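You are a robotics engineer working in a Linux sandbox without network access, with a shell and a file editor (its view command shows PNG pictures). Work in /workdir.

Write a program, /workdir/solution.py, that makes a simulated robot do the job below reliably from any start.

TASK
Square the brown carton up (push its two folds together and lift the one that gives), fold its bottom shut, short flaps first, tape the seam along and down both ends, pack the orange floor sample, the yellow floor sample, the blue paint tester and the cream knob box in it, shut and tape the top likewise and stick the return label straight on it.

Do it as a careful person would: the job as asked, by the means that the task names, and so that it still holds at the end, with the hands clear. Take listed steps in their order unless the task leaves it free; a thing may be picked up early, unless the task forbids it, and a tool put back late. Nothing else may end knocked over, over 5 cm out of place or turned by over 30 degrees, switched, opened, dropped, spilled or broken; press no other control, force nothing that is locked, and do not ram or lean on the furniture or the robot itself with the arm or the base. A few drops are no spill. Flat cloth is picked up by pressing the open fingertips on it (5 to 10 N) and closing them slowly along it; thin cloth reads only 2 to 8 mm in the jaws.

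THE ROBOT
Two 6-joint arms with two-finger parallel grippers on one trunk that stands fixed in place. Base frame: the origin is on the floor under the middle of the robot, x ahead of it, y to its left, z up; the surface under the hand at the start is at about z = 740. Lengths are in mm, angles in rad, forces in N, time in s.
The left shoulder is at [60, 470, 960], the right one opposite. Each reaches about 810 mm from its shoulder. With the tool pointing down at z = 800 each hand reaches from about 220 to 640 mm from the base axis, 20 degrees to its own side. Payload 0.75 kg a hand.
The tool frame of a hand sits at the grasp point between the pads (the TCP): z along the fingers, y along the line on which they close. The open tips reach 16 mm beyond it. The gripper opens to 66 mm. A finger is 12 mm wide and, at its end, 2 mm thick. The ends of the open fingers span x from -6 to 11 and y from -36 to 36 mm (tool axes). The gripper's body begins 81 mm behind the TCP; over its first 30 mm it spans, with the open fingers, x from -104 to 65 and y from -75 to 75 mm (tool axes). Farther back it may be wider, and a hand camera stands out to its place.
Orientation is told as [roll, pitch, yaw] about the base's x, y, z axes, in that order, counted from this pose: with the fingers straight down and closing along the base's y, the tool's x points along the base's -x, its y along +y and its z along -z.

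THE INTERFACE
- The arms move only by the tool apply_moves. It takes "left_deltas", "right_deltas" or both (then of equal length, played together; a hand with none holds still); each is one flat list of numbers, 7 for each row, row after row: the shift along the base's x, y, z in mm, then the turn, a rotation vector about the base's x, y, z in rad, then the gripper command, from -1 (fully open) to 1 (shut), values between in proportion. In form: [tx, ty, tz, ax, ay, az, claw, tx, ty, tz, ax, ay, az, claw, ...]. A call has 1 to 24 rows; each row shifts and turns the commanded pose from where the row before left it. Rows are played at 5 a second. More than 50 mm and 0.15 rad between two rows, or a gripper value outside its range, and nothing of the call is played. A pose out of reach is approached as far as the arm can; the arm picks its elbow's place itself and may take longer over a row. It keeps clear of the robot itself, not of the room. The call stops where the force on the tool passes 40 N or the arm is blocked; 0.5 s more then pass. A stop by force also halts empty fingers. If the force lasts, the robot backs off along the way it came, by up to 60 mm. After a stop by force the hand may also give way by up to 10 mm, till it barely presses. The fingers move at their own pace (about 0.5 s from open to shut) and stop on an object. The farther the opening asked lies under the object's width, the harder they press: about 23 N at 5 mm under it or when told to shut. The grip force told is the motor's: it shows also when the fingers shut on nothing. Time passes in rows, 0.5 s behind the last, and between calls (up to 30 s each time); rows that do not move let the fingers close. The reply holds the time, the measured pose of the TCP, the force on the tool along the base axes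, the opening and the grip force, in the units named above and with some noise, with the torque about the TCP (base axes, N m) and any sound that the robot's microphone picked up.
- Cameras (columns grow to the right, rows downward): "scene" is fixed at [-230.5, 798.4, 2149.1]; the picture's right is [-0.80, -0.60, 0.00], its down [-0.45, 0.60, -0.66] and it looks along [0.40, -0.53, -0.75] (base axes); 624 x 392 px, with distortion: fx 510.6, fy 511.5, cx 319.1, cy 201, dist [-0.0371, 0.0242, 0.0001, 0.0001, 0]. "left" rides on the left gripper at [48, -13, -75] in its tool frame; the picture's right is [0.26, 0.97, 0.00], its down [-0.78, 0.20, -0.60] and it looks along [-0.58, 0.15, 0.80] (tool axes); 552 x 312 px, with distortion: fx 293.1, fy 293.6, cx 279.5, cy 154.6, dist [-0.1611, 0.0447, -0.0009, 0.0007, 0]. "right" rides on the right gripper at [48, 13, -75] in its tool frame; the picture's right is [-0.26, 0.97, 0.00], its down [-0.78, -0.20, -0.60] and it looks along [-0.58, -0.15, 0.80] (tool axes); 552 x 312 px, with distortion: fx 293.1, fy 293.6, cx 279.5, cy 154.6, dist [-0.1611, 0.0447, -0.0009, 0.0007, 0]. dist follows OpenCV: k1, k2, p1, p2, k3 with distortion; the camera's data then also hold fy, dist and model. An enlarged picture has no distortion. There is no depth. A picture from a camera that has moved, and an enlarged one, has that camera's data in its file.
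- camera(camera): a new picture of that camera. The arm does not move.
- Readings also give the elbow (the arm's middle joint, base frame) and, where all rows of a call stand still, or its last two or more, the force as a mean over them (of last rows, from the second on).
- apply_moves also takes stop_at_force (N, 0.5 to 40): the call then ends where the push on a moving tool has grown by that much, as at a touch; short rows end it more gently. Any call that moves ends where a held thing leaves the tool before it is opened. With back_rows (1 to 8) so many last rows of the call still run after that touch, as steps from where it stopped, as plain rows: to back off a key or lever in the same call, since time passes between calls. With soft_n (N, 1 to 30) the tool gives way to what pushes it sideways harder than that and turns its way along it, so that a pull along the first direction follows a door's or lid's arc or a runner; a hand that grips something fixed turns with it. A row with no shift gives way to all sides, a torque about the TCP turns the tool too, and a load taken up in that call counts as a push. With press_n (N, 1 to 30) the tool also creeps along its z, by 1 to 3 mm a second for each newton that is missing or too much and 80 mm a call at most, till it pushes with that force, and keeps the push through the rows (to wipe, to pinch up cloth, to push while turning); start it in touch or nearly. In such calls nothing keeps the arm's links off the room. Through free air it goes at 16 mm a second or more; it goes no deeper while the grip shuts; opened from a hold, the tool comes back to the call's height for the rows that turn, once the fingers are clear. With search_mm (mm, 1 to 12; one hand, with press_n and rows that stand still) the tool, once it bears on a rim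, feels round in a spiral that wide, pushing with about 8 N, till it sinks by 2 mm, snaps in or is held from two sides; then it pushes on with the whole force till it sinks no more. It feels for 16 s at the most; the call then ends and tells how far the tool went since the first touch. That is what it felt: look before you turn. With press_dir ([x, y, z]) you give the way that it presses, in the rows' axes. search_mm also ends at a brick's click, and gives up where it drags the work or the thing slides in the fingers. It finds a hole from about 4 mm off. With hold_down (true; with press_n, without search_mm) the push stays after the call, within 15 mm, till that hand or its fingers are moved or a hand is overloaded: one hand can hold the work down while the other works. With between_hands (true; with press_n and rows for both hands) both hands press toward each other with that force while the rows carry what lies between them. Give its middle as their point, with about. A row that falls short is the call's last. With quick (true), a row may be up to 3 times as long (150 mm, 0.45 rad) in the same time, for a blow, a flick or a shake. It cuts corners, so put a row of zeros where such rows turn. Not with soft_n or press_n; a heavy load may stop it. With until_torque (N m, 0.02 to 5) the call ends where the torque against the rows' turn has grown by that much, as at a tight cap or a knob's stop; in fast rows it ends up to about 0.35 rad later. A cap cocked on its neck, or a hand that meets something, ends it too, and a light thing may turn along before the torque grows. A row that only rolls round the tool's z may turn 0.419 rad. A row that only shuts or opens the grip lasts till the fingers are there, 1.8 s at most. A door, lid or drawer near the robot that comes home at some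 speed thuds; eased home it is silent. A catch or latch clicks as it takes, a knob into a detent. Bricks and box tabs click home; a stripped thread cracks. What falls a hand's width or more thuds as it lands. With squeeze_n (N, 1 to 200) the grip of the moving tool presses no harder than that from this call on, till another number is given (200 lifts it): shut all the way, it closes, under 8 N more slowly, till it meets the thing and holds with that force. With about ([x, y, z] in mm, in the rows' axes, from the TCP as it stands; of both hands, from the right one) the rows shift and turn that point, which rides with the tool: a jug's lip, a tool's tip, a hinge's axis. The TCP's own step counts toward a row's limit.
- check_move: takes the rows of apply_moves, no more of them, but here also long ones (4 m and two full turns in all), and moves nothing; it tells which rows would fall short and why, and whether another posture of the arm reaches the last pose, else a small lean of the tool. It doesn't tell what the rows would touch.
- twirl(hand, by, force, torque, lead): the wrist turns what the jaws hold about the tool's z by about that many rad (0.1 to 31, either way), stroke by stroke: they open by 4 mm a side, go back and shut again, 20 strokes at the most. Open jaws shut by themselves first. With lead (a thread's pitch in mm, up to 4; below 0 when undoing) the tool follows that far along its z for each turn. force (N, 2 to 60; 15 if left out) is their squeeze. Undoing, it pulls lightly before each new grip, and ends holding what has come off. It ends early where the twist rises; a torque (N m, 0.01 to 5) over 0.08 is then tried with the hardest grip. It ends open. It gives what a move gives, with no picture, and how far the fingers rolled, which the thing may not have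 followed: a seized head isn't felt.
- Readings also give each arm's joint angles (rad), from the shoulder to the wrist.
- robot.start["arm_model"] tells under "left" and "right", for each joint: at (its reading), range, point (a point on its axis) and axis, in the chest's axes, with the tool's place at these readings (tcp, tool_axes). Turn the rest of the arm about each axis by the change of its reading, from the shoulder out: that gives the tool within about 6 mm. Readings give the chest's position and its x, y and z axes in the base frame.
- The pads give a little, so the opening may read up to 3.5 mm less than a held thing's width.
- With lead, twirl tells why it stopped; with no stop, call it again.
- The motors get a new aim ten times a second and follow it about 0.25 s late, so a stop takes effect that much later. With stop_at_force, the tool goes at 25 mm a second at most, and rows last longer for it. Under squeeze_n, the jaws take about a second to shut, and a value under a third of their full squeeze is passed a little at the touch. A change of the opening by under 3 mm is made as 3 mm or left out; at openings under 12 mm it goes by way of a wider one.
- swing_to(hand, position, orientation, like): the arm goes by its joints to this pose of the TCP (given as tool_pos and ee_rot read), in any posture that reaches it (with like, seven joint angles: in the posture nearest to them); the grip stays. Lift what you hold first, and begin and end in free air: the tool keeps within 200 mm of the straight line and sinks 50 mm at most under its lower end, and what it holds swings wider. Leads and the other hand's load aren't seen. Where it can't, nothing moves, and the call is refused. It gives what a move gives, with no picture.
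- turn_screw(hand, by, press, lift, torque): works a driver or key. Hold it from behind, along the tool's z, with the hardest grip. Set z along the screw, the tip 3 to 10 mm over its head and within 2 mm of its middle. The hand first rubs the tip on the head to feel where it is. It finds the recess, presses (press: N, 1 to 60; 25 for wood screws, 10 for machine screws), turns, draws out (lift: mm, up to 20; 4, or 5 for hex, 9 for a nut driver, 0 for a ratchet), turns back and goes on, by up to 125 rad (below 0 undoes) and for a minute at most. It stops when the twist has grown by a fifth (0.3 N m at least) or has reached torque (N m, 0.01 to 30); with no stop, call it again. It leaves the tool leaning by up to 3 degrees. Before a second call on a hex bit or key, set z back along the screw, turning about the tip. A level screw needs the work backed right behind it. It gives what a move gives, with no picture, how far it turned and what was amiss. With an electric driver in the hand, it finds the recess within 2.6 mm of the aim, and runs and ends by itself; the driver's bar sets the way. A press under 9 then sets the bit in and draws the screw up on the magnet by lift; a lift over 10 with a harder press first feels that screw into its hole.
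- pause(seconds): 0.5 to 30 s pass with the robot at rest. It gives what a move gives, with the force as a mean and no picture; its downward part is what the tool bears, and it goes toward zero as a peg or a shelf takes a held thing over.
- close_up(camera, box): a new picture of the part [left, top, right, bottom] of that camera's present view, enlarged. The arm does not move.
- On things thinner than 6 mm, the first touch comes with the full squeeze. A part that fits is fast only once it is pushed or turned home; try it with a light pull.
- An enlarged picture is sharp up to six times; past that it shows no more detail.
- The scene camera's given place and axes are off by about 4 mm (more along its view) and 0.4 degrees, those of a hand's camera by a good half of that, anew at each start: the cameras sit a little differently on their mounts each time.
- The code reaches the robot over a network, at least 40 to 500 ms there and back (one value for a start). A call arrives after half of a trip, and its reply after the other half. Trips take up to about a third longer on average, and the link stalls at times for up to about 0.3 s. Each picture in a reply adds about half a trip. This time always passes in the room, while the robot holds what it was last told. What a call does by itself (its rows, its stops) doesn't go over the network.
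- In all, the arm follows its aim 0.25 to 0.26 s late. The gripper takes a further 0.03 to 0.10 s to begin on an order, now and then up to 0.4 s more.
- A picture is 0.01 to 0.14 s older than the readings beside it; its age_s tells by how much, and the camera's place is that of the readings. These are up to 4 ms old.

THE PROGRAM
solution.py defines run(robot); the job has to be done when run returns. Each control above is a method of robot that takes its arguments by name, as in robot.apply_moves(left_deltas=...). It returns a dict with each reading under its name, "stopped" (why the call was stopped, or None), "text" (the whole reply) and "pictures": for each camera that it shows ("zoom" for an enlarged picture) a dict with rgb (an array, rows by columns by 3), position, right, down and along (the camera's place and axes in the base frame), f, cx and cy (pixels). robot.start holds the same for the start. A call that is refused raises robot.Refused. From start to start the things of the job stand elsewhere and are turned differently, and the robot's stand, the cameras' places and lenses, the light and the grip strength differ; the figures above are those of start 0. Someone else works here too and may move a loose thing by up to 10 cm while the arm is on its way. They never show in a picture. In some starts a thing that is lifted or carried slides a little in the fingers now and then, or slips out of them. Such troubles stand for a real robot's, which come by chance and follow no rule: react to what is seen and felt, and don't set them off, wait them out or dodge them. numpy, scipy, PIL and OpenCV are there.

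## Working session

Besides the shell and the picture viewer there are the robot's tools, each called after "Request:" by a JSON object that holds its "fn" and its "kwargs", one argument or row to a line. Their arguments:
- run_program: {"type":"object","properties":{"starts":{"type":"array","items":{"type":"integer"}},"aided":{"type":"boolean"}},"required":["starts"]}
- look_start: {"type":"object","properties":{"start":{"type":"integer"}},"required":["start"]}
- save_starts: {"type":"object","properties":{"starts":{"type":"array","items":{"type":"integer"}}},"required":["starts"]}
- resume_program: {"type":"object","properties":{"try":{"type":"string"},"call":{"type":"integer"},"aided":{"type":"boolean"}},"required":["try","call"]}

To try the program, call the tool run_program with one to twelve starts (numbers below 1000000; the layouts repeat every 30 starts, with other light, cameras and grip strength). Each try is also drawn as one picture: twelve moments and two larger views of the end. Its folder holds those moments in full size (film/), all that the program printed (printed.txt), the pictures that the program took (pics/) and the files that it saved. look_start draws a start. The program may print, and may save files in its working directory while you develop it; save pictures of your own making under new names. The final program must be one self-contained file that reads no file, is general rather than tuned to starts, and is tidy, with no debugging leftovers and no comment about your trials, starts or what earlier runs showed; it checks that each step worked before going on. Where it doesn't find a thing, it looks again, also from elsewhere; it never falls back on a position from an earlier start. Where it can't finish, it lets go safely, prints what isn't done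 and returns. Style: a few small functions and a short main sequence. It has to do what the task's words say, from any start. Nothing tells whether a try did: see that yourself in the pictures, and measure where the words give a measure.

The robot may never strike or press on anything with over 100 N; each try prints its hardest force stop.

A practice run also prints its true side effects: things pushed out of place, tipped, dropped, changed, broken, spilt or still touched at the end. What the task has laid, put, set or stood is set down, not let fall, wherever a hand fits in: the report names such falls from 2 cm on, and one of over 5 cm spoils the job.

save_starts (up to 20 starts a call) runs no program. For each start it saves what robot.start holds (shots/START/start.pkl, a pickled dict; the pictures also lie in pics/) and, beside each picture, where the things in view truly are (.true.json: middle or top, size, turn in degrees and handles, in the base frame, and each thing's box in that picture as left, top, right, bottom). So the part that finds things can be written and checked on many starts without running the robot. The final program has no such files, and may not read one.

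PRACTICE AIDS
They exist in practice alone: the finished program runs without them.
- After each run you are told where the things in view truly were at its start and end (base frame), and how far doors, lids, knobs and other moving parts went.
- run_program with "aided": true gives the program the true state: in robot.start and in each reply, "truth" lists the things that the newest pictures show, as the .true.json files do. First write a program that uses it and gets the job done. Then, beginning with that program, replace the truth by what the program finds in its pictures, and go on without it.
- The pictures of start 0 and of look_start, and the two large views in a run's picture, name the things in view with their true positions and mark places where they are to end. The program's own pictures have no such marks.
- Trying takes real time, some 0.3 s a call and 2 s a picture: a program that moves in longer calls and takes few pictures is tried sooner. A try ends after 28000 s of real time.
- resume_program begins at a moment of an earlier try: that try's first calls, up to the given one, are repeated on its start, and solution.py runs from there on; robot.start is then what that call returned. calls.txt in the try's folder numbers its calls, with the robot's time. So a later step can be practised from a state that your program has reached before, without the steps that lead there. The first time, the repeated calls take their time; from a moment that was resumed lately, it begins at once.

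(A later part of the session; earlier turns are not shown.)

View /workdir/runs/112_start2004/film.png

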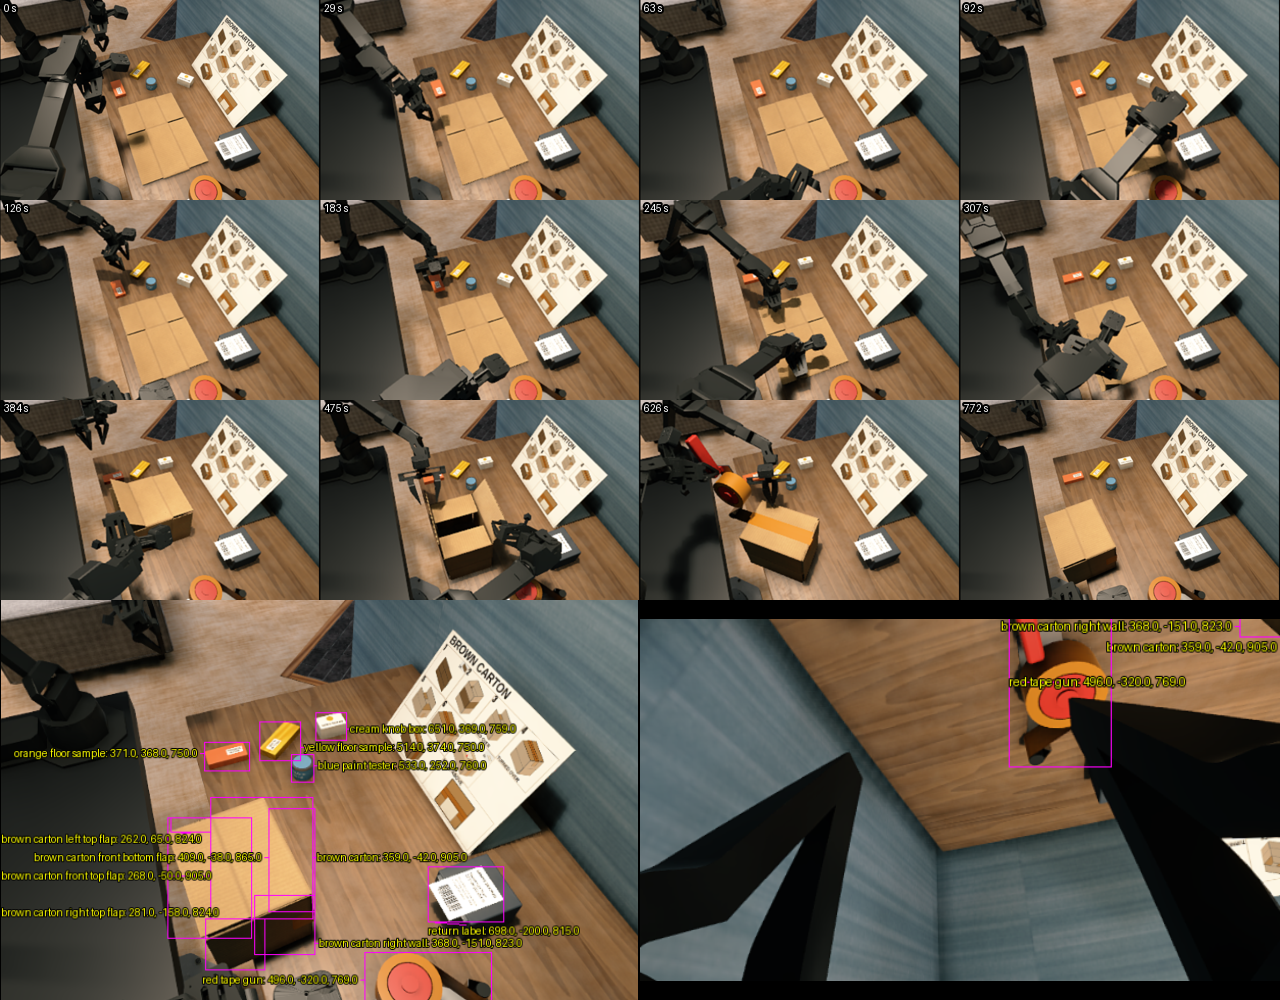

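```bash
cd /workdir; tail -40 runs/112_start2004/calls.txt | cut -c1-260; ls runs/112_start2004/pics | tail -12; cat src/6_carton.py
```

```text
283 668.9 s apply_moves
284 674.3 s apply_moves
285 675.8 s apply_moves
286 675.9 s camera
287 682.2 s apply_moves
288 684.2 s apply_moves
289 684.4 s camera
290 689.9 s apply_moves
291 695.4 s apply_moves
292 696.2 s apply_moves
293 696.3 s camera
294 701.9 s apply_moves
295 706.5 s apply_moves
296 708.0 s apply_moves
297 708.8 s apply_moves
298 710.3 s apply_moves
299 715.7 s apply_moves
300 720.0 s apply_moves
301 721.0 s apply_moves
302 724.1 s apply_moves
303 726.4 s apply_moves
304 726.5 s camera
305 730.0 s apply_moves
306 730.2 s camera
307 736.7 s apply_moves
308 737.9 s apply_moves
309 738.0 s camera
310 743.9 s apply_moves
311 745.9 s apply_moves
312 746.0 s camera
313 746.2 s close_up
314 751.7 s apply_moves
315 753.1 s apply_moves
316 754.0 s apply_moves
317 755.4 s apply_moves
318 759.3 s apply_moves
319 764.7 s apply_moves
320 770.3 s apply_moves
321 771.2 s apply_moves
322 772.2 s apply_moves
338_right.json
338_right.png
349_left.json
349_left.png
351_right.json
351_right.png
355_left.json
355_left.png
358_right.json
358_right.png
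359_zoom.json
359_zoom.png


# ---------------------------------------------------------------- squaring and turning the carton

WALL, NEAR, RIGHT_FLAP, FAR, LEFT_FLAP = range(3, 8)


def blend(start, end, share):
    return stepped(start, share * step_between(start, end))


def check_pinch(cell, what, arms=None):
    if any(arm.width() < 1.2 for arm in arms or cell.arms):
        raise Trouble(f"the fingers lost the {what}")


def pressing(arm, point):
    """Fingertips on a point, leaning away from the shoulder as far as the reach asks for."""
    x, y, _ = point - shoulder(arm.hand)
    azimuth, far = np.degrees(np.arctan2(y, x)), np.interp(np.hypot(x, y), (580, 700, 720), (0, 1, 1.12))
    return tip_at(point, lean(azimuth, 8 + 38 * far, azimuth * max(1 - 2 * far, 0)))


def drag(cell, tracks, force):
    """Presses each arm's shut fingers on the first point of its track and draws them along it."""
    paths = {arm: [pressing(arm, point) for point in track] for arm, track in tracks.items()}
    for arm, path in paths.items():
        arm.opening = 0
        cell.travel(arm, shift(z=40) @ path[0])
    cell.settle({arm: shift(z=8) @ path[0] for arm, path in paths.items()}, step=15)
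    cell.move({arm: path[:1] for arm, path in paths.items()}, push={arm: [0, 0, -force] for arm in paths}, step=5, free=False)
    ways = {arm: track[-1] - track[0] for arm, track in tracks.items()}
    cell.move({arm: path[1:] for arm, path in paths.items()}, step=10, free=False, wait=2,
              push={arm: 0.4 * force * way / (np.linalg.norm(way) + 5) - [0, 0, force] for arm, way in ways.items()})
    cell.move({arm: [arm.goal] for arm in paths}, push={arm: [0, 0, -0.4 * force] for arm in paths}, free=False)
    cell.move({arm: [shift(z=50) @ arm.goal] for arm in paths}, push={arm: [0, 0, 0] for arm in paths}, step=15)


def slide(cell, place):
    """Drags the carton, flat or shut, to a place under both hands."""
    carton = cell.carton
    way = [blend(carton.pose(), on_table(*place), share) for share in np.linspace(0, 1, 6)]
    x, y, z = (-50, 90, 109) if carton.pitch else (-60, 130, 10)
    drag(cell, {arm: [apply(pose, [x, y * arm.side, z]) for pose in way] for arm in cell.arms}, 8)
    carton.values[:3] = place


def front_frame(carton):
    """On the table under the middle of the wall on which the carton lies."""
    return carton.pose() @ shift(y=80 * sincos(carton.values[WALL])[1])


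def hook_pose(front, x, z, opening=OPEN):
    return front @ tip_at([x, -80, z], lean(-8, 36, 90), -opening / 2)


def pin_pose(front, x=-116, y=-80, z=5, azimuth=-12, tilt=43):
    return front @ tip_at([x, y, z], lean(azimuth, tilt, 90))


def pinch_pose(front, wall, flap=38):
    """On the raised flap of the upper long wall, when the walls stand at an angle."""
    (rise, run), (sin, cos) = sincos(flap), sincos(wall)
    return front @ tip_at([-50.5 - 45 * run, -75 - 160 * cos, 4.5 + 160 * sin + 45 * rise],
                          lean(0, 90 - flap) @ turn("x", -25) @ turn("z", 90))


def raise_flap(cell, height):
    """One hand holds the flat carton down; a finger of the other slips under its upper flap and bends that up."""
    left, right = cell.arms
    front = front_frame(cell.carton)
    hold = front @ tip_at([32, -85, 10], lean(88, 38))

    def arc(angles):
        return [hook_pose(front, -50.5 - 66 * cos, 12 + 66 * sin, left.opening) for sin, cos in map(sincos, angles)]

    right.opening, left.opening = 24, OPEN
    cell.travel(right, shift(z=50) @ hold)
    cell.travel(left, hook_pose(front, -146, 70))
    cell.settle({right: shift(z=10) @ hold, left: hook_pose(front, -146, 20)}, step=15)
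    cell.go(right, hold, push=[0, 0, -14], step=4, free=False)
    cell.settle({left: hook_pose(front, -143, height + 2)}, step=6)
    cell.go(left, hook_pose(front, -143, height), hook_pose(front, -118, height), step=4, free=False)
    cell.go(left, hook_pose(front, -118, 20), step=2, free=False)
    cell.go(left, *arc(range(10, 41, 5)), step=8, free=False)
    cell.grip({left: 26})
    cell.go(left, *arc(range(60, 101, 5)), step=8, free=False, wait=5)
    cell.go(left, *arc((85, 70, 60)), step=12, free=False)
    cell.grip({left: OPEN})
    cell.go(left, *arc((35, 25)), hook_pose(front, -140, 45), hook_pose(front, -146, 70), step=15)
    cell.go(right, shift(z=70) @ hold, push=[0, 0, 0], step=15)


def lift_wall(cell):
    """Lifts the upper wall by its raised flap, past square, so that it springs back to square."""
    left, right = cell.arms
    front, wall = front_frame(cell.carton), cell.carton.values[WALL]
    left.opening, right.opening = 0, 40
    cell.travel(left, pin_pose(front, -130, z=62))
    cell.settle({left: pin_pose(front, -119, z=14)}, step=12)
    cell.go(left, pin_pose(front), push=[0, 0, -10], step=4, free=False)
    cell.travel(right, pinch_pose(front, wall) @ shift(z=-50))
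    cell.settle({right: pinch_pose(front, wall)}, step=12)
    cell.grip({right: 0})
    check_pinch(cell, "raised flap", [right])
    angles = np.linspace(wall, 107, 12)
    cell.go(right, *[pinch_pose(front, angle) for angle in angles], step=10, free=False,
            push=[[0, 0, force] for force in np.interp(angles, (90, 107), (0, -5))])
    cell.carton.values[:2], cell.carton.values[WALL] = apply(front, [0, -46, 0])[:2], 55
    cell.go(left, pin_pose(front, -128, -80, 17, -8, 47), push=[0, 0, 0], step=8)
    way = (-50, 30, -25, 47), (-10, 36, -30, 40), (40, 48, -22, 36), (100, 48, -8, 30), (170, 60, -8, 30), (250, 160, -8, 35)
    cell.go(left, *[pin_pose(front, -131, *station) for station in way])
    cell.go(right, pinch_pose(front, 118), pinch_pose(front, 130), shift(z=-6) @ pinch_pose(front, 141), step=6, free=False,
            push=[[0, 0, force] for force in (-4, -2, 0)])
    cell.take(cell.robot.pause(seconds=8))
    cell.go(right, pinch_pose(front, 125), pinch_pose(front, 105), step=8, free=False)
    cell.grip({right: 50})
    cell.go(right, right.goal @ shift(z=-80), step=15)
    cell.carton.values[:2], cell.carton.values[WALL] = front[:2, 3], 90


def stand_up(cell, place):
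    """Takes the lying carton by its short flaps and stands it up, open end upward."""
    carton = cell.carton
    start, end = carton.pose() @ shift(z=83), on_table(*place)
    carton.pitch = 90
    end, carton.pitch = end @ shift(z=carton.height()), 0

    def pinch(arm, share, back=0):
        middle = shift(z=48 * abs(np.sin(np.pi * share))**0.6) @ blend(start, end, share) @ turn("y", 90 * share)
        return (middle @ shift(-47, 111.5 * arm.side) @ turn("z", -arm.side * (3 + share * (9 + 3 * arm.side)))
                @ shift(-54 - back, 0, 22 + 0.2 * back * (1 - share)) @ lean(0, 76))

    for arm in cell.arms:
        arm.opening = 44
        cell.travel(arm, shift(z=20) @ pinch(arm, 0, 60))
    cell.move({arm: [pinch(arm, 0, 50)] for arm in cell.arms})
    cell.settle({arm: pinch(arm, 0) for arm in cell.arms}, step=15)
    cell.grip({arm: 0 for arm in cell.arms})
    check_pinch(cell, "short flaps")
    cell.move({arm: [pinch(arm, share) for share in np.linspace(0, 1, 13)] for arm in cell.arms}, step=12, free=False)
    cell.move({arm: [shift(z=-6) @ pinch(arm, 1)] for arm in cell.arms}, step=2, free=False)
    cell.grip({arm: 44 for arm in cell.arms})
    carton.values[:3], carton.pitch = place, 90
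    cell.move({arm: [pinch(arm, 1, 55) @ turn("y", -20)] for arm in cell.arms}, step=20)


def lay_down(cell, place):
    """Squeezes the standing carton by its short walls and rolls it away over its far edge, open end toward the robot."""
    carton = cell.carton
    start, end = carton.pose(), on_table(*place)

    def middle(share):
        edge = blend(start @ shift(83), end @ shift(-131), min(share / 0.55, 1))
        return edge @ shift(z=np.interp(share, (0, 0.1, 0.55, 0.75), (0, 13, 13, 0))) @ turn("y", 90 * share) @ shift(-83, 0, 131)

    def squeeze(arm, share, off=0, back=0):
        return (middle(share) @ shift(-60, arm.side * (113 + off), -12) @ turn("y", np.interp(share, (0, 0.35), (pitch, -25)) - 90 * share)
                @ shift(z=back) @ tip_at([0, 0, 0], lean(-90 * arm.side, 42, -90 * arm.side), 33 * arm.side))

    for pitch in (-50, -42, -34, -26):
        if joint_room(posture(LEFT, squeeze(cell.left, 0, 20, 60))) > 5:
            break
    shares = np.linspace(0, 1, 10)
    for arm in cell.arms:
        arm.opening, arm.contact = OPEN, TIP + [0, 33 * arm.side, 0]
        cell.travel(arm, squeeze(arm, 0, 20, 60))
    cell.settle({arm: squeeze(arm, 0, 14) for arm in cell.arms}, step=20)
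    cell.move({arm: [squeeze(arm, 0)] for arm in cell.arms}, step=4, free=False)
    cell.move({arm: [squeeze(arm, share) for share in (0, 0, *shares)] for arm in cell.arms}, step=10, free=False,
              push={arm: [-7 * arm.side * middle(share)[:3, 1] for share in (0, 0, *shares)] for arm in cell.arms})
    cell.move({arm: [shift(z=-5) @ squeeze(arm, 1)] for arm in cell.arms}, step=3, free=False)
    carton.values, carton.pitch, carton.sealed = np.r_[place, 180 - carton.values[WALL], 0, 0, 0, 0], 0, True
    cell.move({arm: [squeeze(arm, 1, 5), squeeze(arm, 1, 20), shift(z=90) @ squeeze(arm, 1, 20)] for arm in cell.arms},
              push={arm: [0, 0, 0] for arm in cell.arms}, step=15)
    for arm in cell.arms:
        arm.contact = TIP


# ---------------------------------------------------------------- folding an end shut

def rim_frame(carton, place=None):
    """Between the hinges of the standing carton's upper short flaps."""
    return carton.pose(place) @ shift(z=carton.height() + 47)


def resting_on(point, normal, attitude):
    """Tool pose that rests the nearest corner of a fingertip on a surface."""
    reach = (grid((-6, 6), (-1, 1), [0]) @ attitude[:3, :3].T @ normal).min()
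    return tip_at(point - reach * normal, attitude)


def fold_short_flaps(cell):
    """Both hands bend the short flaps well past shut, so that they spring back to shut."""
    rim, angles = rim_frame(cell.carton), range(0, 161, 10)

    def outward(arm, angle):
        sin, cos = sincos(angle)
        return np.array([0, arm.side * cos, sin])

    def finger(arm, angle, radius=None, off=0):
        (sin, cos), radius = sincos(angle), radius or np.interp(angle, (60, 150), (48, 36))
        point = [0, arm.side * (110 - radius * sin), radius * cos] + (3 + off) * outward(arm, angle)
        attitude = lean(-90 * arm.side, np.interp(angle, (0, 90, 130), (42, 28, 21)), -90 * arm.side)
        return rim @ resting_on(point, outward(arm, angle), attitude) @ shift(y=34 * arm.side)

    for arm in cell.arms:
        arm.opening, arm.contact = OPEN, TIP - [0, 34 * arm.side, 0]
        cell.travel(arm, finger(arm, 0, 105, 45))
    cell.move({arm: [finger(arm, 0, 48, 30), finger(arm, 0, 48, 12)] for arm in cell.arms})
    cell.move({arm: [finger(arm, angle) for angle in angles] for arm in cell.arms}, step=6, free=False, wait=10,
              push={arm: [-np.interp(angle, (0, 50, 100, 160), (2, 3.5, 4.5, 7)) * rim[:3, :3] @ outward(arm, angle)
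                          for angle in angles] for arm in cell.arms})
    cell.move({arm: [finger(arm, angle) for angle in (140, 120, 100, 80, 55)] for arm in cell.arms},
              push={arm: [0, 0, 0] for arm in cell.arms}, step=10)
    cell.carton.values[[RIGHT_FLAP, LEFT_FLAP]] = 90
    cell.move({arm: [finger(arm, 55, 45, 80)] for arm in cell.arms})
    for arm in cell.arms:
        arm.contact = TIP


def long_flap(rim, side, angle):
    """The hinge frame of the near (side 1) or the far (side -1) flap, with z along the flap."""
    return rim @ shift(-80 * side, 0, 3.5) @ turn("y", side * angle)


def corner_pose(rim, arm, angle, back=0):
    """The left hand on the near flap's left corner, or the right hand on the far flap's right one."""
    return (long_flap(rim, arm.side, angle) @ shift(-1.5 * arm.side, 84 * arm.side, 60)
            @ lean(-90 * arm.side, 50 - 5 * arm.side, 90 - 90 * arm.side) @ shift(z=-back))


def holding_pose(rim, angle, off=0):
    """A finger of the left hand on the near flap; at 90 degrees the other one lies on the far flap."""
    point = apply(long_flap(rim, 1, angle), [-3 - off, 58, np.interp(angle, (40, 90), (52, 47))])
    attitude = pose_of([0, 0, 0], rim[:3, :3]) @ lean(-90, 45)
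    return tip_at(point, attitude, -33) @ shift(-np.interp(angle, (20, 90), (0, 6)))


def fold_long_flaps(cell, place):
    """Carries the carton to a place by its long flaps and folds them; the left hand stays, holding both shut."""
    (left, right), carton = cell.arms, cell.carton
    start, rim = rim_frame(carton), rim_frame(carton, place)
    angles = {left: (carton.values[NEAR], 66), right: (carton.values[FAR], 40)}
    paths = {arm: [corner_pose(shift(z=6 * abs(np.sin(np.pi * share))**0.5) @ blend(start, rim, share), arm,
                               np.interp(share, (0, 1), angles[arm])) for share in np.linspace(0, 1, 10)] for arm in cell.arms}
    for arm, path in paths.items():
        arm.opening = 50
        cell.travel(arm, path[0] @ shift(z=-70))
    cell.settle({arm: path[0] for arm, path in paths.items()}, step=15)
    cell.grip({left: 0, right: 0})
    check_pinch(cell, "long flaps")
    cell.move(paths, step=8, free=False, wait=10)
    carton.values[:3] = place
    cell.move({left: [corner_pose(rim, left, angle) for angle in (52, 42, 34)],
               right: [corner_pose(rim, right, angle) for angle in (46, 58, 70)]}, step=8, free=False)
    check_pinch(cell, "long flaps")
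    cell.grip({left: 24})
    cell.settle({right: shift(z=-3) @ corner_pose(rim, right, 70)}, step=8)
    cell.go(left, corner_pose(rim, left, 34, 60), shift(z=50) @ corner_pose(rim, left, 34, 70))
    left.opening, left.contact = OPEN, TIP - [0, 33, 0]
    cell.travel(left, shift(z=70) @ holding_pose(rim, 10, 6), [carton])
    cell.go(left, holding_pose(rim, 10, 6))
    part = 20, 30, 40, 50, 58
    cell.go(left, *[holding_pose(rim, angle) for angle in part], step=6, free=False,
            push=[rim[:3, :3] @ [np.interp(angle, (20, 50), (0, 1.5)), 0, np.interp(angle, (20, 60), (0, -2))] for angle in part])
    if np.linalg.norm((left.pose() - left.goal)[:3, 3]) > 15:
        raise Trouble("the near flap does not give")
    left.contact, right.opening = TIP, 28
    cell.go(right, corner_pose(rim, right, 65), wait=3, free=False)
    cell.go(right, shift(*rim[:3, :3] @ [0, -65, 15]) @ right.goal, step=12)
    carton.values[[NEAR, FAR]] = 90
    press_shut(cell, 70, 80)


def press_shut(cell, *angles):
    """The left hand takes the long flaps through their last degrees, and stays there holding both."""
    arm, rim = cell.left, rim_frame(cell.carton)
    cell.go(arm, *[holding_pose(rim, angle) for angle in (*angles, 90)], step=5, free=False,
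            push=[[0, 0, -force] for force in np.interp((*angles, 90), (70, 80, 90), (6, 9, 16))])
    if abs(arm.pose() - arm.goal)[2, 3] > 12:
        raise Trouble("the long flaps did not shut")


def shut_again(cell):
    """Presses long flaps that have been folded and have sprung up shut from above, a finger on each."""
    arm, rim = cell.left, rim_frame(cell.carton)
    arm.opening = OPEN
    cell.travel(arm, holding_pose(rim, 90, 110))
    cell.settle({arm: holding_pose(rim, 90, 75)}, step=15)
    cell.go(arm, holding_pose(rim, 90, 15), push=[0, 0, -3], step=6, free=False)
    cell.carton.values[[NEAR, FAR]] = 90
    press_shut(cell)
```

```bash
cd /workdir; cat src/9_main.py; cat src/5_survey.py
```

```text
# ---------------------------------------------------------------- the job

FLAPS = NEAR, RIGHT_FLAP, FAR, LEFT_FLAP
FLAT_SIZE, STANDING_SIZE = (262, 380), (166, 226)
FLAT_PLACES = (462, -20, 0), (456, -20, -1), (460, -8, 0), (458, 4, 0), (455, -10, -4), (458, 42, 6)
TAPING_STANDS = np.array([(386, -82, 47), (386, -66, 50), (390, -52, 53), (368, -117, 37)])
FIRST_STAND, LYING, PACKING_STAND, LABELLING_STAND = (395, -50, 0), (467, -40, 0), (385, 40, 0), (400, 10, 15)


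def let_go(cell):
    """Sets down what the hands hold, opens them and takes them out of the way."""
    for arm in cell.arms:
        arm.load = arm.load if holds(arm) else None
        with suppress(Trouble):
            if arm.load is cell.gun:
                put_gun_back(cell)
            elif arm.load:
                set_down(cell, arm, arm.load.values)
        with suppress(Trouble):
            if arm.load:
                cell.go(arm, shift(z=TABLE - arm.goal[2, 3]) @ arm.goal, step=5, stop_at_force=12)
            arm.load, pinching = None, arm.opening == 0 and arm.width() > 1
            cell.go(arm, arm.pose(), push=[0, 0, 0], step=8, free=False)
            cell.grip({arm: min(arm.width() + 20, OPEN)}, squeeze_n=200)
            if arm.clearance([arm.joints()], cell.obstacles(arm)) < 40:
                cell.go(arm, shift(z=10 if pinching else 50) @ arm.goal @ shift(z=-50 * pinching), step=12)
        arm.contact = TIP
    with suppress(Trouble):
        rest(cell)


def until(cell, done, step, *variants):
    """Tries a step in one variant after the other until a check says that it is done."""
    problem = "it did not take"
    for variant in variants:
        try:
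            step(cell, *variant)
        except Trouble as trouble:
            problem = trouble
            let_go(cell)
        if done():
            return
    raise Trouble(f"{step.__name__.replace('_', ' ')}: {problem}")


def seen(cell, joints=None):
    """The carton's values as fresh pictures show them."""
    if not watch_carton(cell, cell.arms, joints or {}):
        raise Trouble("the carton is not as expected")
    return cell.carton.values


def clear_bench(cell):
    """Brings the goods out of the carton's way and, if it can yet, into the left hand's reach, the easiest first."""
    failures, area = {thing: 0 for thing in cell.goods if thing in cell.things}, work_area(cell)
    for _ in range(20):
        stages = {thing: difficulty(cell, thing) for thing in failures}
        cell.reserved = np.array([*area, *[corridor(cell, thing) for thing in stages if stages[thing] == 2]])
        waiting = [thing for thing in stages if not is_ready(cell, thing) and (failures[thing] < 3 or apart(thing.solids(), area) <= 0)]
        if not waiting:
            return
        thing = min(waiting, key=lambda thing: (failures[thing], stages[thing], -thing.values[1]))
        try:
            bring_on(cell, thing, stages[thing])
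        except Trouble:
            failures[thing] += 1
            let_go(cell)
            search(cell, thing, cell.arms)
            rest(cell)
    raise Trouble("the goods could not be laid ready")


def footprints(places, size):
    return np.array([on_table(*place) @ upright(0, 0, *size, 0, 120) for place in places])


def room_at(cell, places, size):
    """The least gap that the carton has at these places to the gun and the feeder."""
    return min(apart(footprint[None], cell.solids([cell.carton, *cell.goods])) for footprint in footprints(places, size))


def flat_way(cell):
    """From where the flat carton goes next to where it is squared. If it has far to turn, it swings out round the feeder."""
    start = cell.carton.values[:3]
    end = max(FLAT_PLACES, key=lambda place: min(room_at(cell, [place], FLAT_SIZE), 6))
    stops = grid([445], range(-20, 91, 10), [(start[2] + end[2]) / 2]) if abs(start[2] - end[2]) > 55 else [end]
    return np.linspace(max(stops, key=lambda stop: min(room_at(cell, np.linspace(start, stop, 5)[1:], FLAT_SIZE), 3)), end, 4)


def work_area(cell):
    """The room that the carton and the hands still need."""
    if cell.carton.pitch:
        return WORK_AREA
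    way = flat_way(cell)
    return np.r_[shift(y=max(way[-1, 1] - 4, 0)) @ WORK_AREA, footprints(way, np.add(FLAT_SIZE, 14))]


def taping_stand(cell):
    """The first stand with room for the carton and for the gun at its right end, or else the best."""
    def room(place):
        return min(room_at(cell, [place], STANDING_SIZE), 20) + 5 * min(start_level(cell, place)[0] + 3, 0)

    return max(TAPING_STANDS - [0, 0, 6 * cell.carton.sealed], key=room)


def square_up(cell):
    def slide_flat(cell):
        slide(cell, flat_way(cell)[0])

    seen(cell)
    until(cell, lambda: (abs(seen(cell)[:3] - flat_way(cell)[-1]) < [10, 12, 4]).all(), slide_flat, *[[]] * 6)
    until(cell, lambda: seen(cell, {FAR: (-70, 0)})[FAR] < -22, raise_flap, [2.5], [0.5], [4.5], [2.5], [-1])
    until(cell, lambda: 82 < seen(cell, {WALL: (0, 110), FAR: (-70, 10)})[WALL] < 102, lift_wall, [], [])


def stand(cell, place):
    def stands():
        seen(cell, {WALL: (80, 100), **{k: (-45 * (k == FAR) - 15, 20) for k in FLAPS}})
        return cell.carton.pitch

    until(cell, stands, stand_up, [place], [place])


def shut_short_flaps(cell):
    short = [RIGHT_FLAP, LEFT_FLAP]
    until(cell, lambda: seen(cell, {k: (40, 115) for k in short})[short].min() > 83, fold_short_flaps, [], [], [])


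def shut_and_tape(cell):
    if cell.carton.values[[NEAR, FAR]].min() < 39:
        fold_long_flaps(cell, taping_stand(cell))
    else:
        shut_again(cell)
    watch_carton(cell, [cell.right], {}, 15, 6)
    take_gun(cell)
    try:
        run_tape(cell, start_tape(cell))
        end_tape(cell)
    finally:
        draw_off(cell)
    put_gun_back(cell)


def is_taped(cell):
    shows = tape_shows(cell) if watch_carton(cell, cell.arms, {}) else np.zeros(1, bool)
    if shows[2:-2].sum() < 6:
        seen(cell, {NEAR: (-60, 90), FAR: (-60, 90)})
    return shows.all()


def seal(cell):
    until(cell, lambda: is_taped(cell), shut_and_tape, *[[]] * 5)


def turn_over(cell):
    lay_down(cell, LYING)
    seen(cell)
    stand(cell, PACKING_STAND)


def pack_one(cell, thing, lost):
    if lost:
        search(cell, thing, cell.arms)
        rest(cell)
        clear_bench(cell)
    cell.travel(cell.right, rest_pose(cell.right))
    stow(cell, thing)


def pack(cell):
    for thing in cell.goods:
        until(cell, lambda: thing not in cell.things, pack_one, [thing, False], *[[thing, True]] * 4)
        seen(cell)


def label(cell):
    slide(cell, LABELLING_STAND)
    seen(cell)
    cell.travel(cell.left, rest_pose(cell.left))
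    until(cell, lambda: label_shows(cell), stick_label, [], [])


STEPS = [("find the things", lambda cell: survey(cell)), ("lay the goods ready", clear_bench), ("square the carton", square_up),
         ("stand it up", lambda cell: stand(cell, FIRST_STAND)), ("fold the short bottom flaps", shut_short_flaps),
         ("shut and tape the bottom", seal),
         ("turn it over", turn_over), ("pack it", pack), ("fold the short top flaps", shut_short_flaps),
         ("shut and tape the top", seal),
         ("label it", label), ("clear the hands", rest)]


def run(robot):
    cell = Cell(robot)
    for number, (_, step) in enumerate(STEPS):
        try:
            step(cell)
        except Exception as trouble:
            print(f"Stopped: {trouble}. Not done:", ", ".join(name for name, _ in STEPS[number:]))
            let_go(cell)
            return


# ---------------------------------------------------------------- finding the things

def rest(cell):
    """Takes both hands out of the way; the left one may have to wait for the right one."""
    with suppress(Trouble):
        cell.travel(cell.left, rest_pose(cell.left))
    for arm in reversed(cell.arms):
        cell.travel(arm, rest_pose(arm))


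def step_aside(cell, points):
    """Parks the arms where they hide the fewest of these points from the scene camera."""
    for arm in cell.arms:
        poses = [tip_at([260, y * arm.side, z], lean(0, tilt))
                 for y, z, tilt in grid((380, 470, 600), (900, 1000, 1100), (10, 40, 70))]
        options = [(hidden(points, cell.scene.pose[:3, 3], arm.solids(q), 10).sum(), k)
                   for k, q in enumerate(posture(arm.hand, pose) for pose in poses)
                   if joint_room(q) > 8 and arm.clearance([q], cell.obstacles(arm)) > 30]
        cell.travel(arm, poses[min(options)[1]])


def find_flat_carton(cell):
    """Searches the whole bench, with the scene camera or else with the hands' cameras; gives the view used."""
    carton = cell.carton
    step_aside(cell, grid(range(280, 600, 40), range(-280, 200, 40), [TABLE]))
    for arm in (None, *cell.arms):
        if arm:
            cell.travel(arm, next(cell.viewpoints(arm, [430, 0, TABLE], 420, 0.8)))
        view = cell.hand_view(arm) if arm else cell.scene_view(corners(BENCH[None]))
        carton.values[:3] = 430, -60, 10
        carton.values = sweep([view], carton, Outline(carton.solids(), 25), 200, span(90, 4), 10, ())
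        if locate([view], carton, 15, 6) > (0.6 if arm else 0.75):
            return
    raise Trouble("the flat carton was not found")


def varied_views(cell, arm, count):
    """Pictures of the flat carton from postures that differ as much as they can."""
    target = apply(cell.carton.pose(), [0, 40 * arm.side, 0])
    poses = list(cell.viewpoints(arm, target, 340))
    postures, chosen = np.array([posture(arm.hand, pose) for pose in poses]), [0]
    for _ in range(count - 1):
        chosen.append((np.abs(postures[:, None] - postures[chosen]) @ [2, 2, 2, 1, 1, 0.5]).min(1).argmax())
    views = []
    for k in sorted(chosen, key=lambda k: postures[k, 3] + 0.3 * postures[k, 5]):
        cell.travel(arm, poses[k])
        views.append(cell.hand_view(arm))
    cell.travel(arm, rest_pose(arm))
    return views


def calibrate(cell, views, things):
    """Finds the joints' offsets and the cameras' errors with which all views agree on the things."""
    shapes = [thing.shape(thing.values[3:]) for thing in things]
    starts = np.cumsum([0] + [len(shape) for shape in shapes])

    def model(values):
        solids = [on_table(*place) @ shape for place, shape in zip(values[30:].reshape(-1, 3), shapes)]
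        return [cell.camera_pose(view, values[:30].reshape(5, 6)) for view in views], np.concatenate(solids)

    prior = np.r_[np.zeros(30), np.ravel([thing.values[:3] for thing in things])]
    spread = np.array(2 * [1, 0.6, 0.6, 2.5, 2.5, 2.5] + 2 * [1.8, 1.8, 4, 0.25, 0.25, 0.25]
                      + [4, 4, 8, 0.4, 0.4, 0.4] + len(things) * [30, 30, 5])
    values = np.r_[cell.errors.ravel(), prior[30:]]
    solids = model(values)[1]
    outline = Outline(solids, 8, {start + k: thing.rounds[k] for start, thing in zip(starts, things) for k in thing.rounds})
    matches = [view.match(outline.on(solids), solids, 4) for view in views]
    for tolerance in (30, 10, 3, 1) if not cell.errors.any() else ():
        values = solve(views, matches, outline, model, values, prior, spread, tolerance)
    values, fit = refine(views, outline, model, values, prior, spread, (5, 4, 3, 2, 1.5))
    cell.errors = values[:30].reshape(5, 6)
    for arm, offset in zip(cell.arms, cell.errors):
        arm.set_offset(offset)
    for thing, place in zip(things, values[30:].reshape(-1, 3)):
        thing.values[:3] = place
    return fit


def candidates(views, thing, others):
    """The few places on the bench where the views show most of a thing's colour, and little of it around."""
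    xs, ys, mark = np.arange(250, 800, 7), np.arange(-620, 480, 7), thing.boxes[0]
    share = coloured(views, thing.colour, grid(xs, ys, [TABLE + mark[2, 3] + mark[2, 2]]), others)
    near, wide = (cv2.GaussianBlur(share.reshape(len(xs), -1), (0, 0), mark[1, 1] / k) for k in (10, 3.5))
    score = near - wide
    peaks = np.argwhere((score == cv2.dilate(score, np.ones((9, 9)))) & (score > 0.06))
    return [(xs[i], ys[j]) for i, j in sorted(peaks, key=lambda peak: -score[tuple(peak)])[:4]]


def likeness(views, thing, reach, turning, others):
    """Fits a thing to the three views that show it best, and tells how well its edges and its colour agree."""
    def top():
        return apply(thing.solids()[0], grid(span(0.7, 0.35), span(0.7, 0.35), [1]))

    points = np.r_[top(), corners(thing.solids())]
    views = sorted(views, key=lambda view: -view.shows(points, others).mean()**3 * view.scale(points[0]))[:3]
    fit = locate(views, thing, reach, turning, others=others, step=4)
    return fit * min(1, 2.5 * coloured(views, thing.colour, top(), others).mean())


def find(views, thing, carton, others):
    """Looks for a thing all over the bench; tells whether it is there."""
    best = 0.7, thing.values, thing.base
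    for x, y in candidates(views, thing, others):
        thing.values, thing.base = np.array([x, y, 0.0]), shift(z=TABLE + 9 * carton.covers([[x, y, 0]]))
        fit = likeness(views, thing, 20, thing.turning, others)
        best = max(best, (fit, thing.values, thing.base), key=lambda entry: entry[0])
    fit, thing.values, thing.base = best
    return fit > 0.7


def look(cell, arm, target, distance, attempt=0, side=None):
    """A picture of a point, from above or from a side; each further attempt takes it from elsewhere."""
    arm.opening = arm.opening if arm.load else OPEN
    options = cell.viewpoints(arm, target, distance, *() if side is None else (0.88, side))
    poses = list(islice(options, 12 * attempt + 1))
    if not poses:
        raise Trouble("there is nowhere to look from")
    cell.travel(arm, poses[-1])
    return cell.hand_view(arm)


def search(cell, thing, arms, views=()):
    """Finds a thing anywhere on the bench, with more and more pictures of where it was last seen and of the rest."""
    views, others, known = list(views), cell.solids([thing]), thing in cell.things
    spots = [thing.values[:2]] * known + [(430, 270), (450, -400), (640, 150), (640, -200), (400, 0)]
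    for attempt, (x, y) in enumerate([*spots, *spots]):
        if views and (find(views, thing, cell.carton, others) or known and attempt == 1 and is_there(cell, thing, views, 0.85, 110)):
            return views
        arm = min(arms, key=lambda arm: -y * arm.side)
        if y * arm.side > -60:
            with suppress(Trouble):
                views.append(look(cell, arm, [x, y, TABLE + 20], 340, attempt // len(spots)))
    raise Trouble(f"the {thing.name} was not found")


def is_there(cell, thing, views, least, reach=12):
    """Fits a thing to views of the place where it was last seen; it keeps its values if it is not there."""
    expected = thing.values
    others = cell.solids([other for other in cell.things if other.name == thing.name])
    there = locate(views, thing, reach, min(thing.turning, 8 + reach), others=others, step=4) > least
    thing.values = thing.values if there else expected
    return there


def survey(cell):
    """Calibrates arms and cameras on the flat carton, then finds everything else."""
    carton = cell.carton
    for _ in range(3):
        find_flat_carton(cell)
        views = [cell.scene_view(corners(BENCH[None]))]
        pictures = [view for arm in cell.arms for view in varied_views(cell, arm, 7)]
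        views += [view for view in pictures if align(view, carton.solids()) > 0.6]
        if len(views) > 11 and calibrate(cell, views, [carton]) > 0.85:
            break
        cell.errors[:] = 0
    else:
        raise Trouble("the cameras could not be calibrated")
    views += [look(cell, arm, [x, y * arm.side, TABLE], 380) for arm in cell.arms for x, y in ((640, 180), (450, 340))]
    cell.things = [carton]
    for thing in (cell.label, cell.gun, *cell.goods):
        views = search(cell, thing, cell.arms, views)
        cell.things.append(thing)
    cell.wall, cell.unexplored = min(cell.wall, cell.gun.values[1] - 180), []
    calibrate(cell, views, cell.things)


def watch_carton(cell, arms, joints, reach=30, turning=12):
    """Fits the carton, with these ranges of its joints, to fresh pictures; tells whether it fits them."""
    carton, views = cell.carton, [cell.hand_view(arm) for arm in cell.arms if arm not in arms]
    expected = carton.values
    for attempt in range(2):
        middle = apply(carton.pose(), [0, 0, carton.height(expected[3]) + 40 * bool(carton.pitch)])
        views += [look(cell, arm, middle, 420, attempt) for arm in arms]
        if attempt:
            views.append(cell.scene_view(corners(carton.solids())))
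        if locate(views, carton, reach * (1 + 2 * attempt), turning * (1 + attempt), joints, cell.solids([carton])) > 0.75:
            return True
        carton.values = expected
    return False
```

```bash
cd /workdir; ls runs/112_start2004/pics | wc -l; ls runs/112_start2004/pics | tail -30 | tr '\n' ' '; ls runs/112_start2004/film; cat tmp/sheet.py; ls runs/112_start2004/
```

```text
132
275_zoom.json 275_zoom.png 276_left.json 276_left.png 277_right.json 277_right.png 284_zoom.json 284_zoom.png 285_left.json 285_left.png 286_right.json 286_right.png 326_left.json 326_left.png 330_right.json 330_right.png 333_left.json 333_left.png 338_right.json 338_right.png 349_left.json 349_left.png 351_right.json 351_right.png 355_left.json 355_left.png 358_right.json 358_right.png 359_zoom.json 359_zoom.png 00_0s.png
01_29s.png
02_63s.png
03_92s.png
04_126s.png
05_183s.png
06_245s.png
07_307s.png
08_384s.png
09_475s.png
10_626s.png
11_772s.png
import sys,cv2,glob,numpy as np
# sheet.py out cols width files...
out,cols,w=sys.argv[1],int(sys.argv[2]),int(sys.argv[3]); fs=sys.argv[4:]
ims=[]
for f in fs:
    im=cv2.imread(f); h=int(w*0.628); s=min(w/im.shape[1],h/im.shape[0])
    im=cv2.resize(im,None,fx=s,fy=s,interpolation=cv2.INTER_CUBIC if s>1 else cv2.INTER_AREA)
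    c=np.zeros((h,w,3),np.uint8); c[:min(h,im.shape[0]),:min(w,im.shape[1])]=im[:h,:w]
    cv2.putText(c,f.split('/')[-1][:-4],(4,14),0,0.5,(0,255,0),1); ims.append(c)
while len(ims)%cols: ims.append(np.zeros_like(ims[0]))
cv2.imwrite(out,np.vstack([np.hstack(ims[i:i+cols]) for i in range(0,len(ims),cols)]))
calls.txt
film
film.png
pics
printed.txt
solution.py
```

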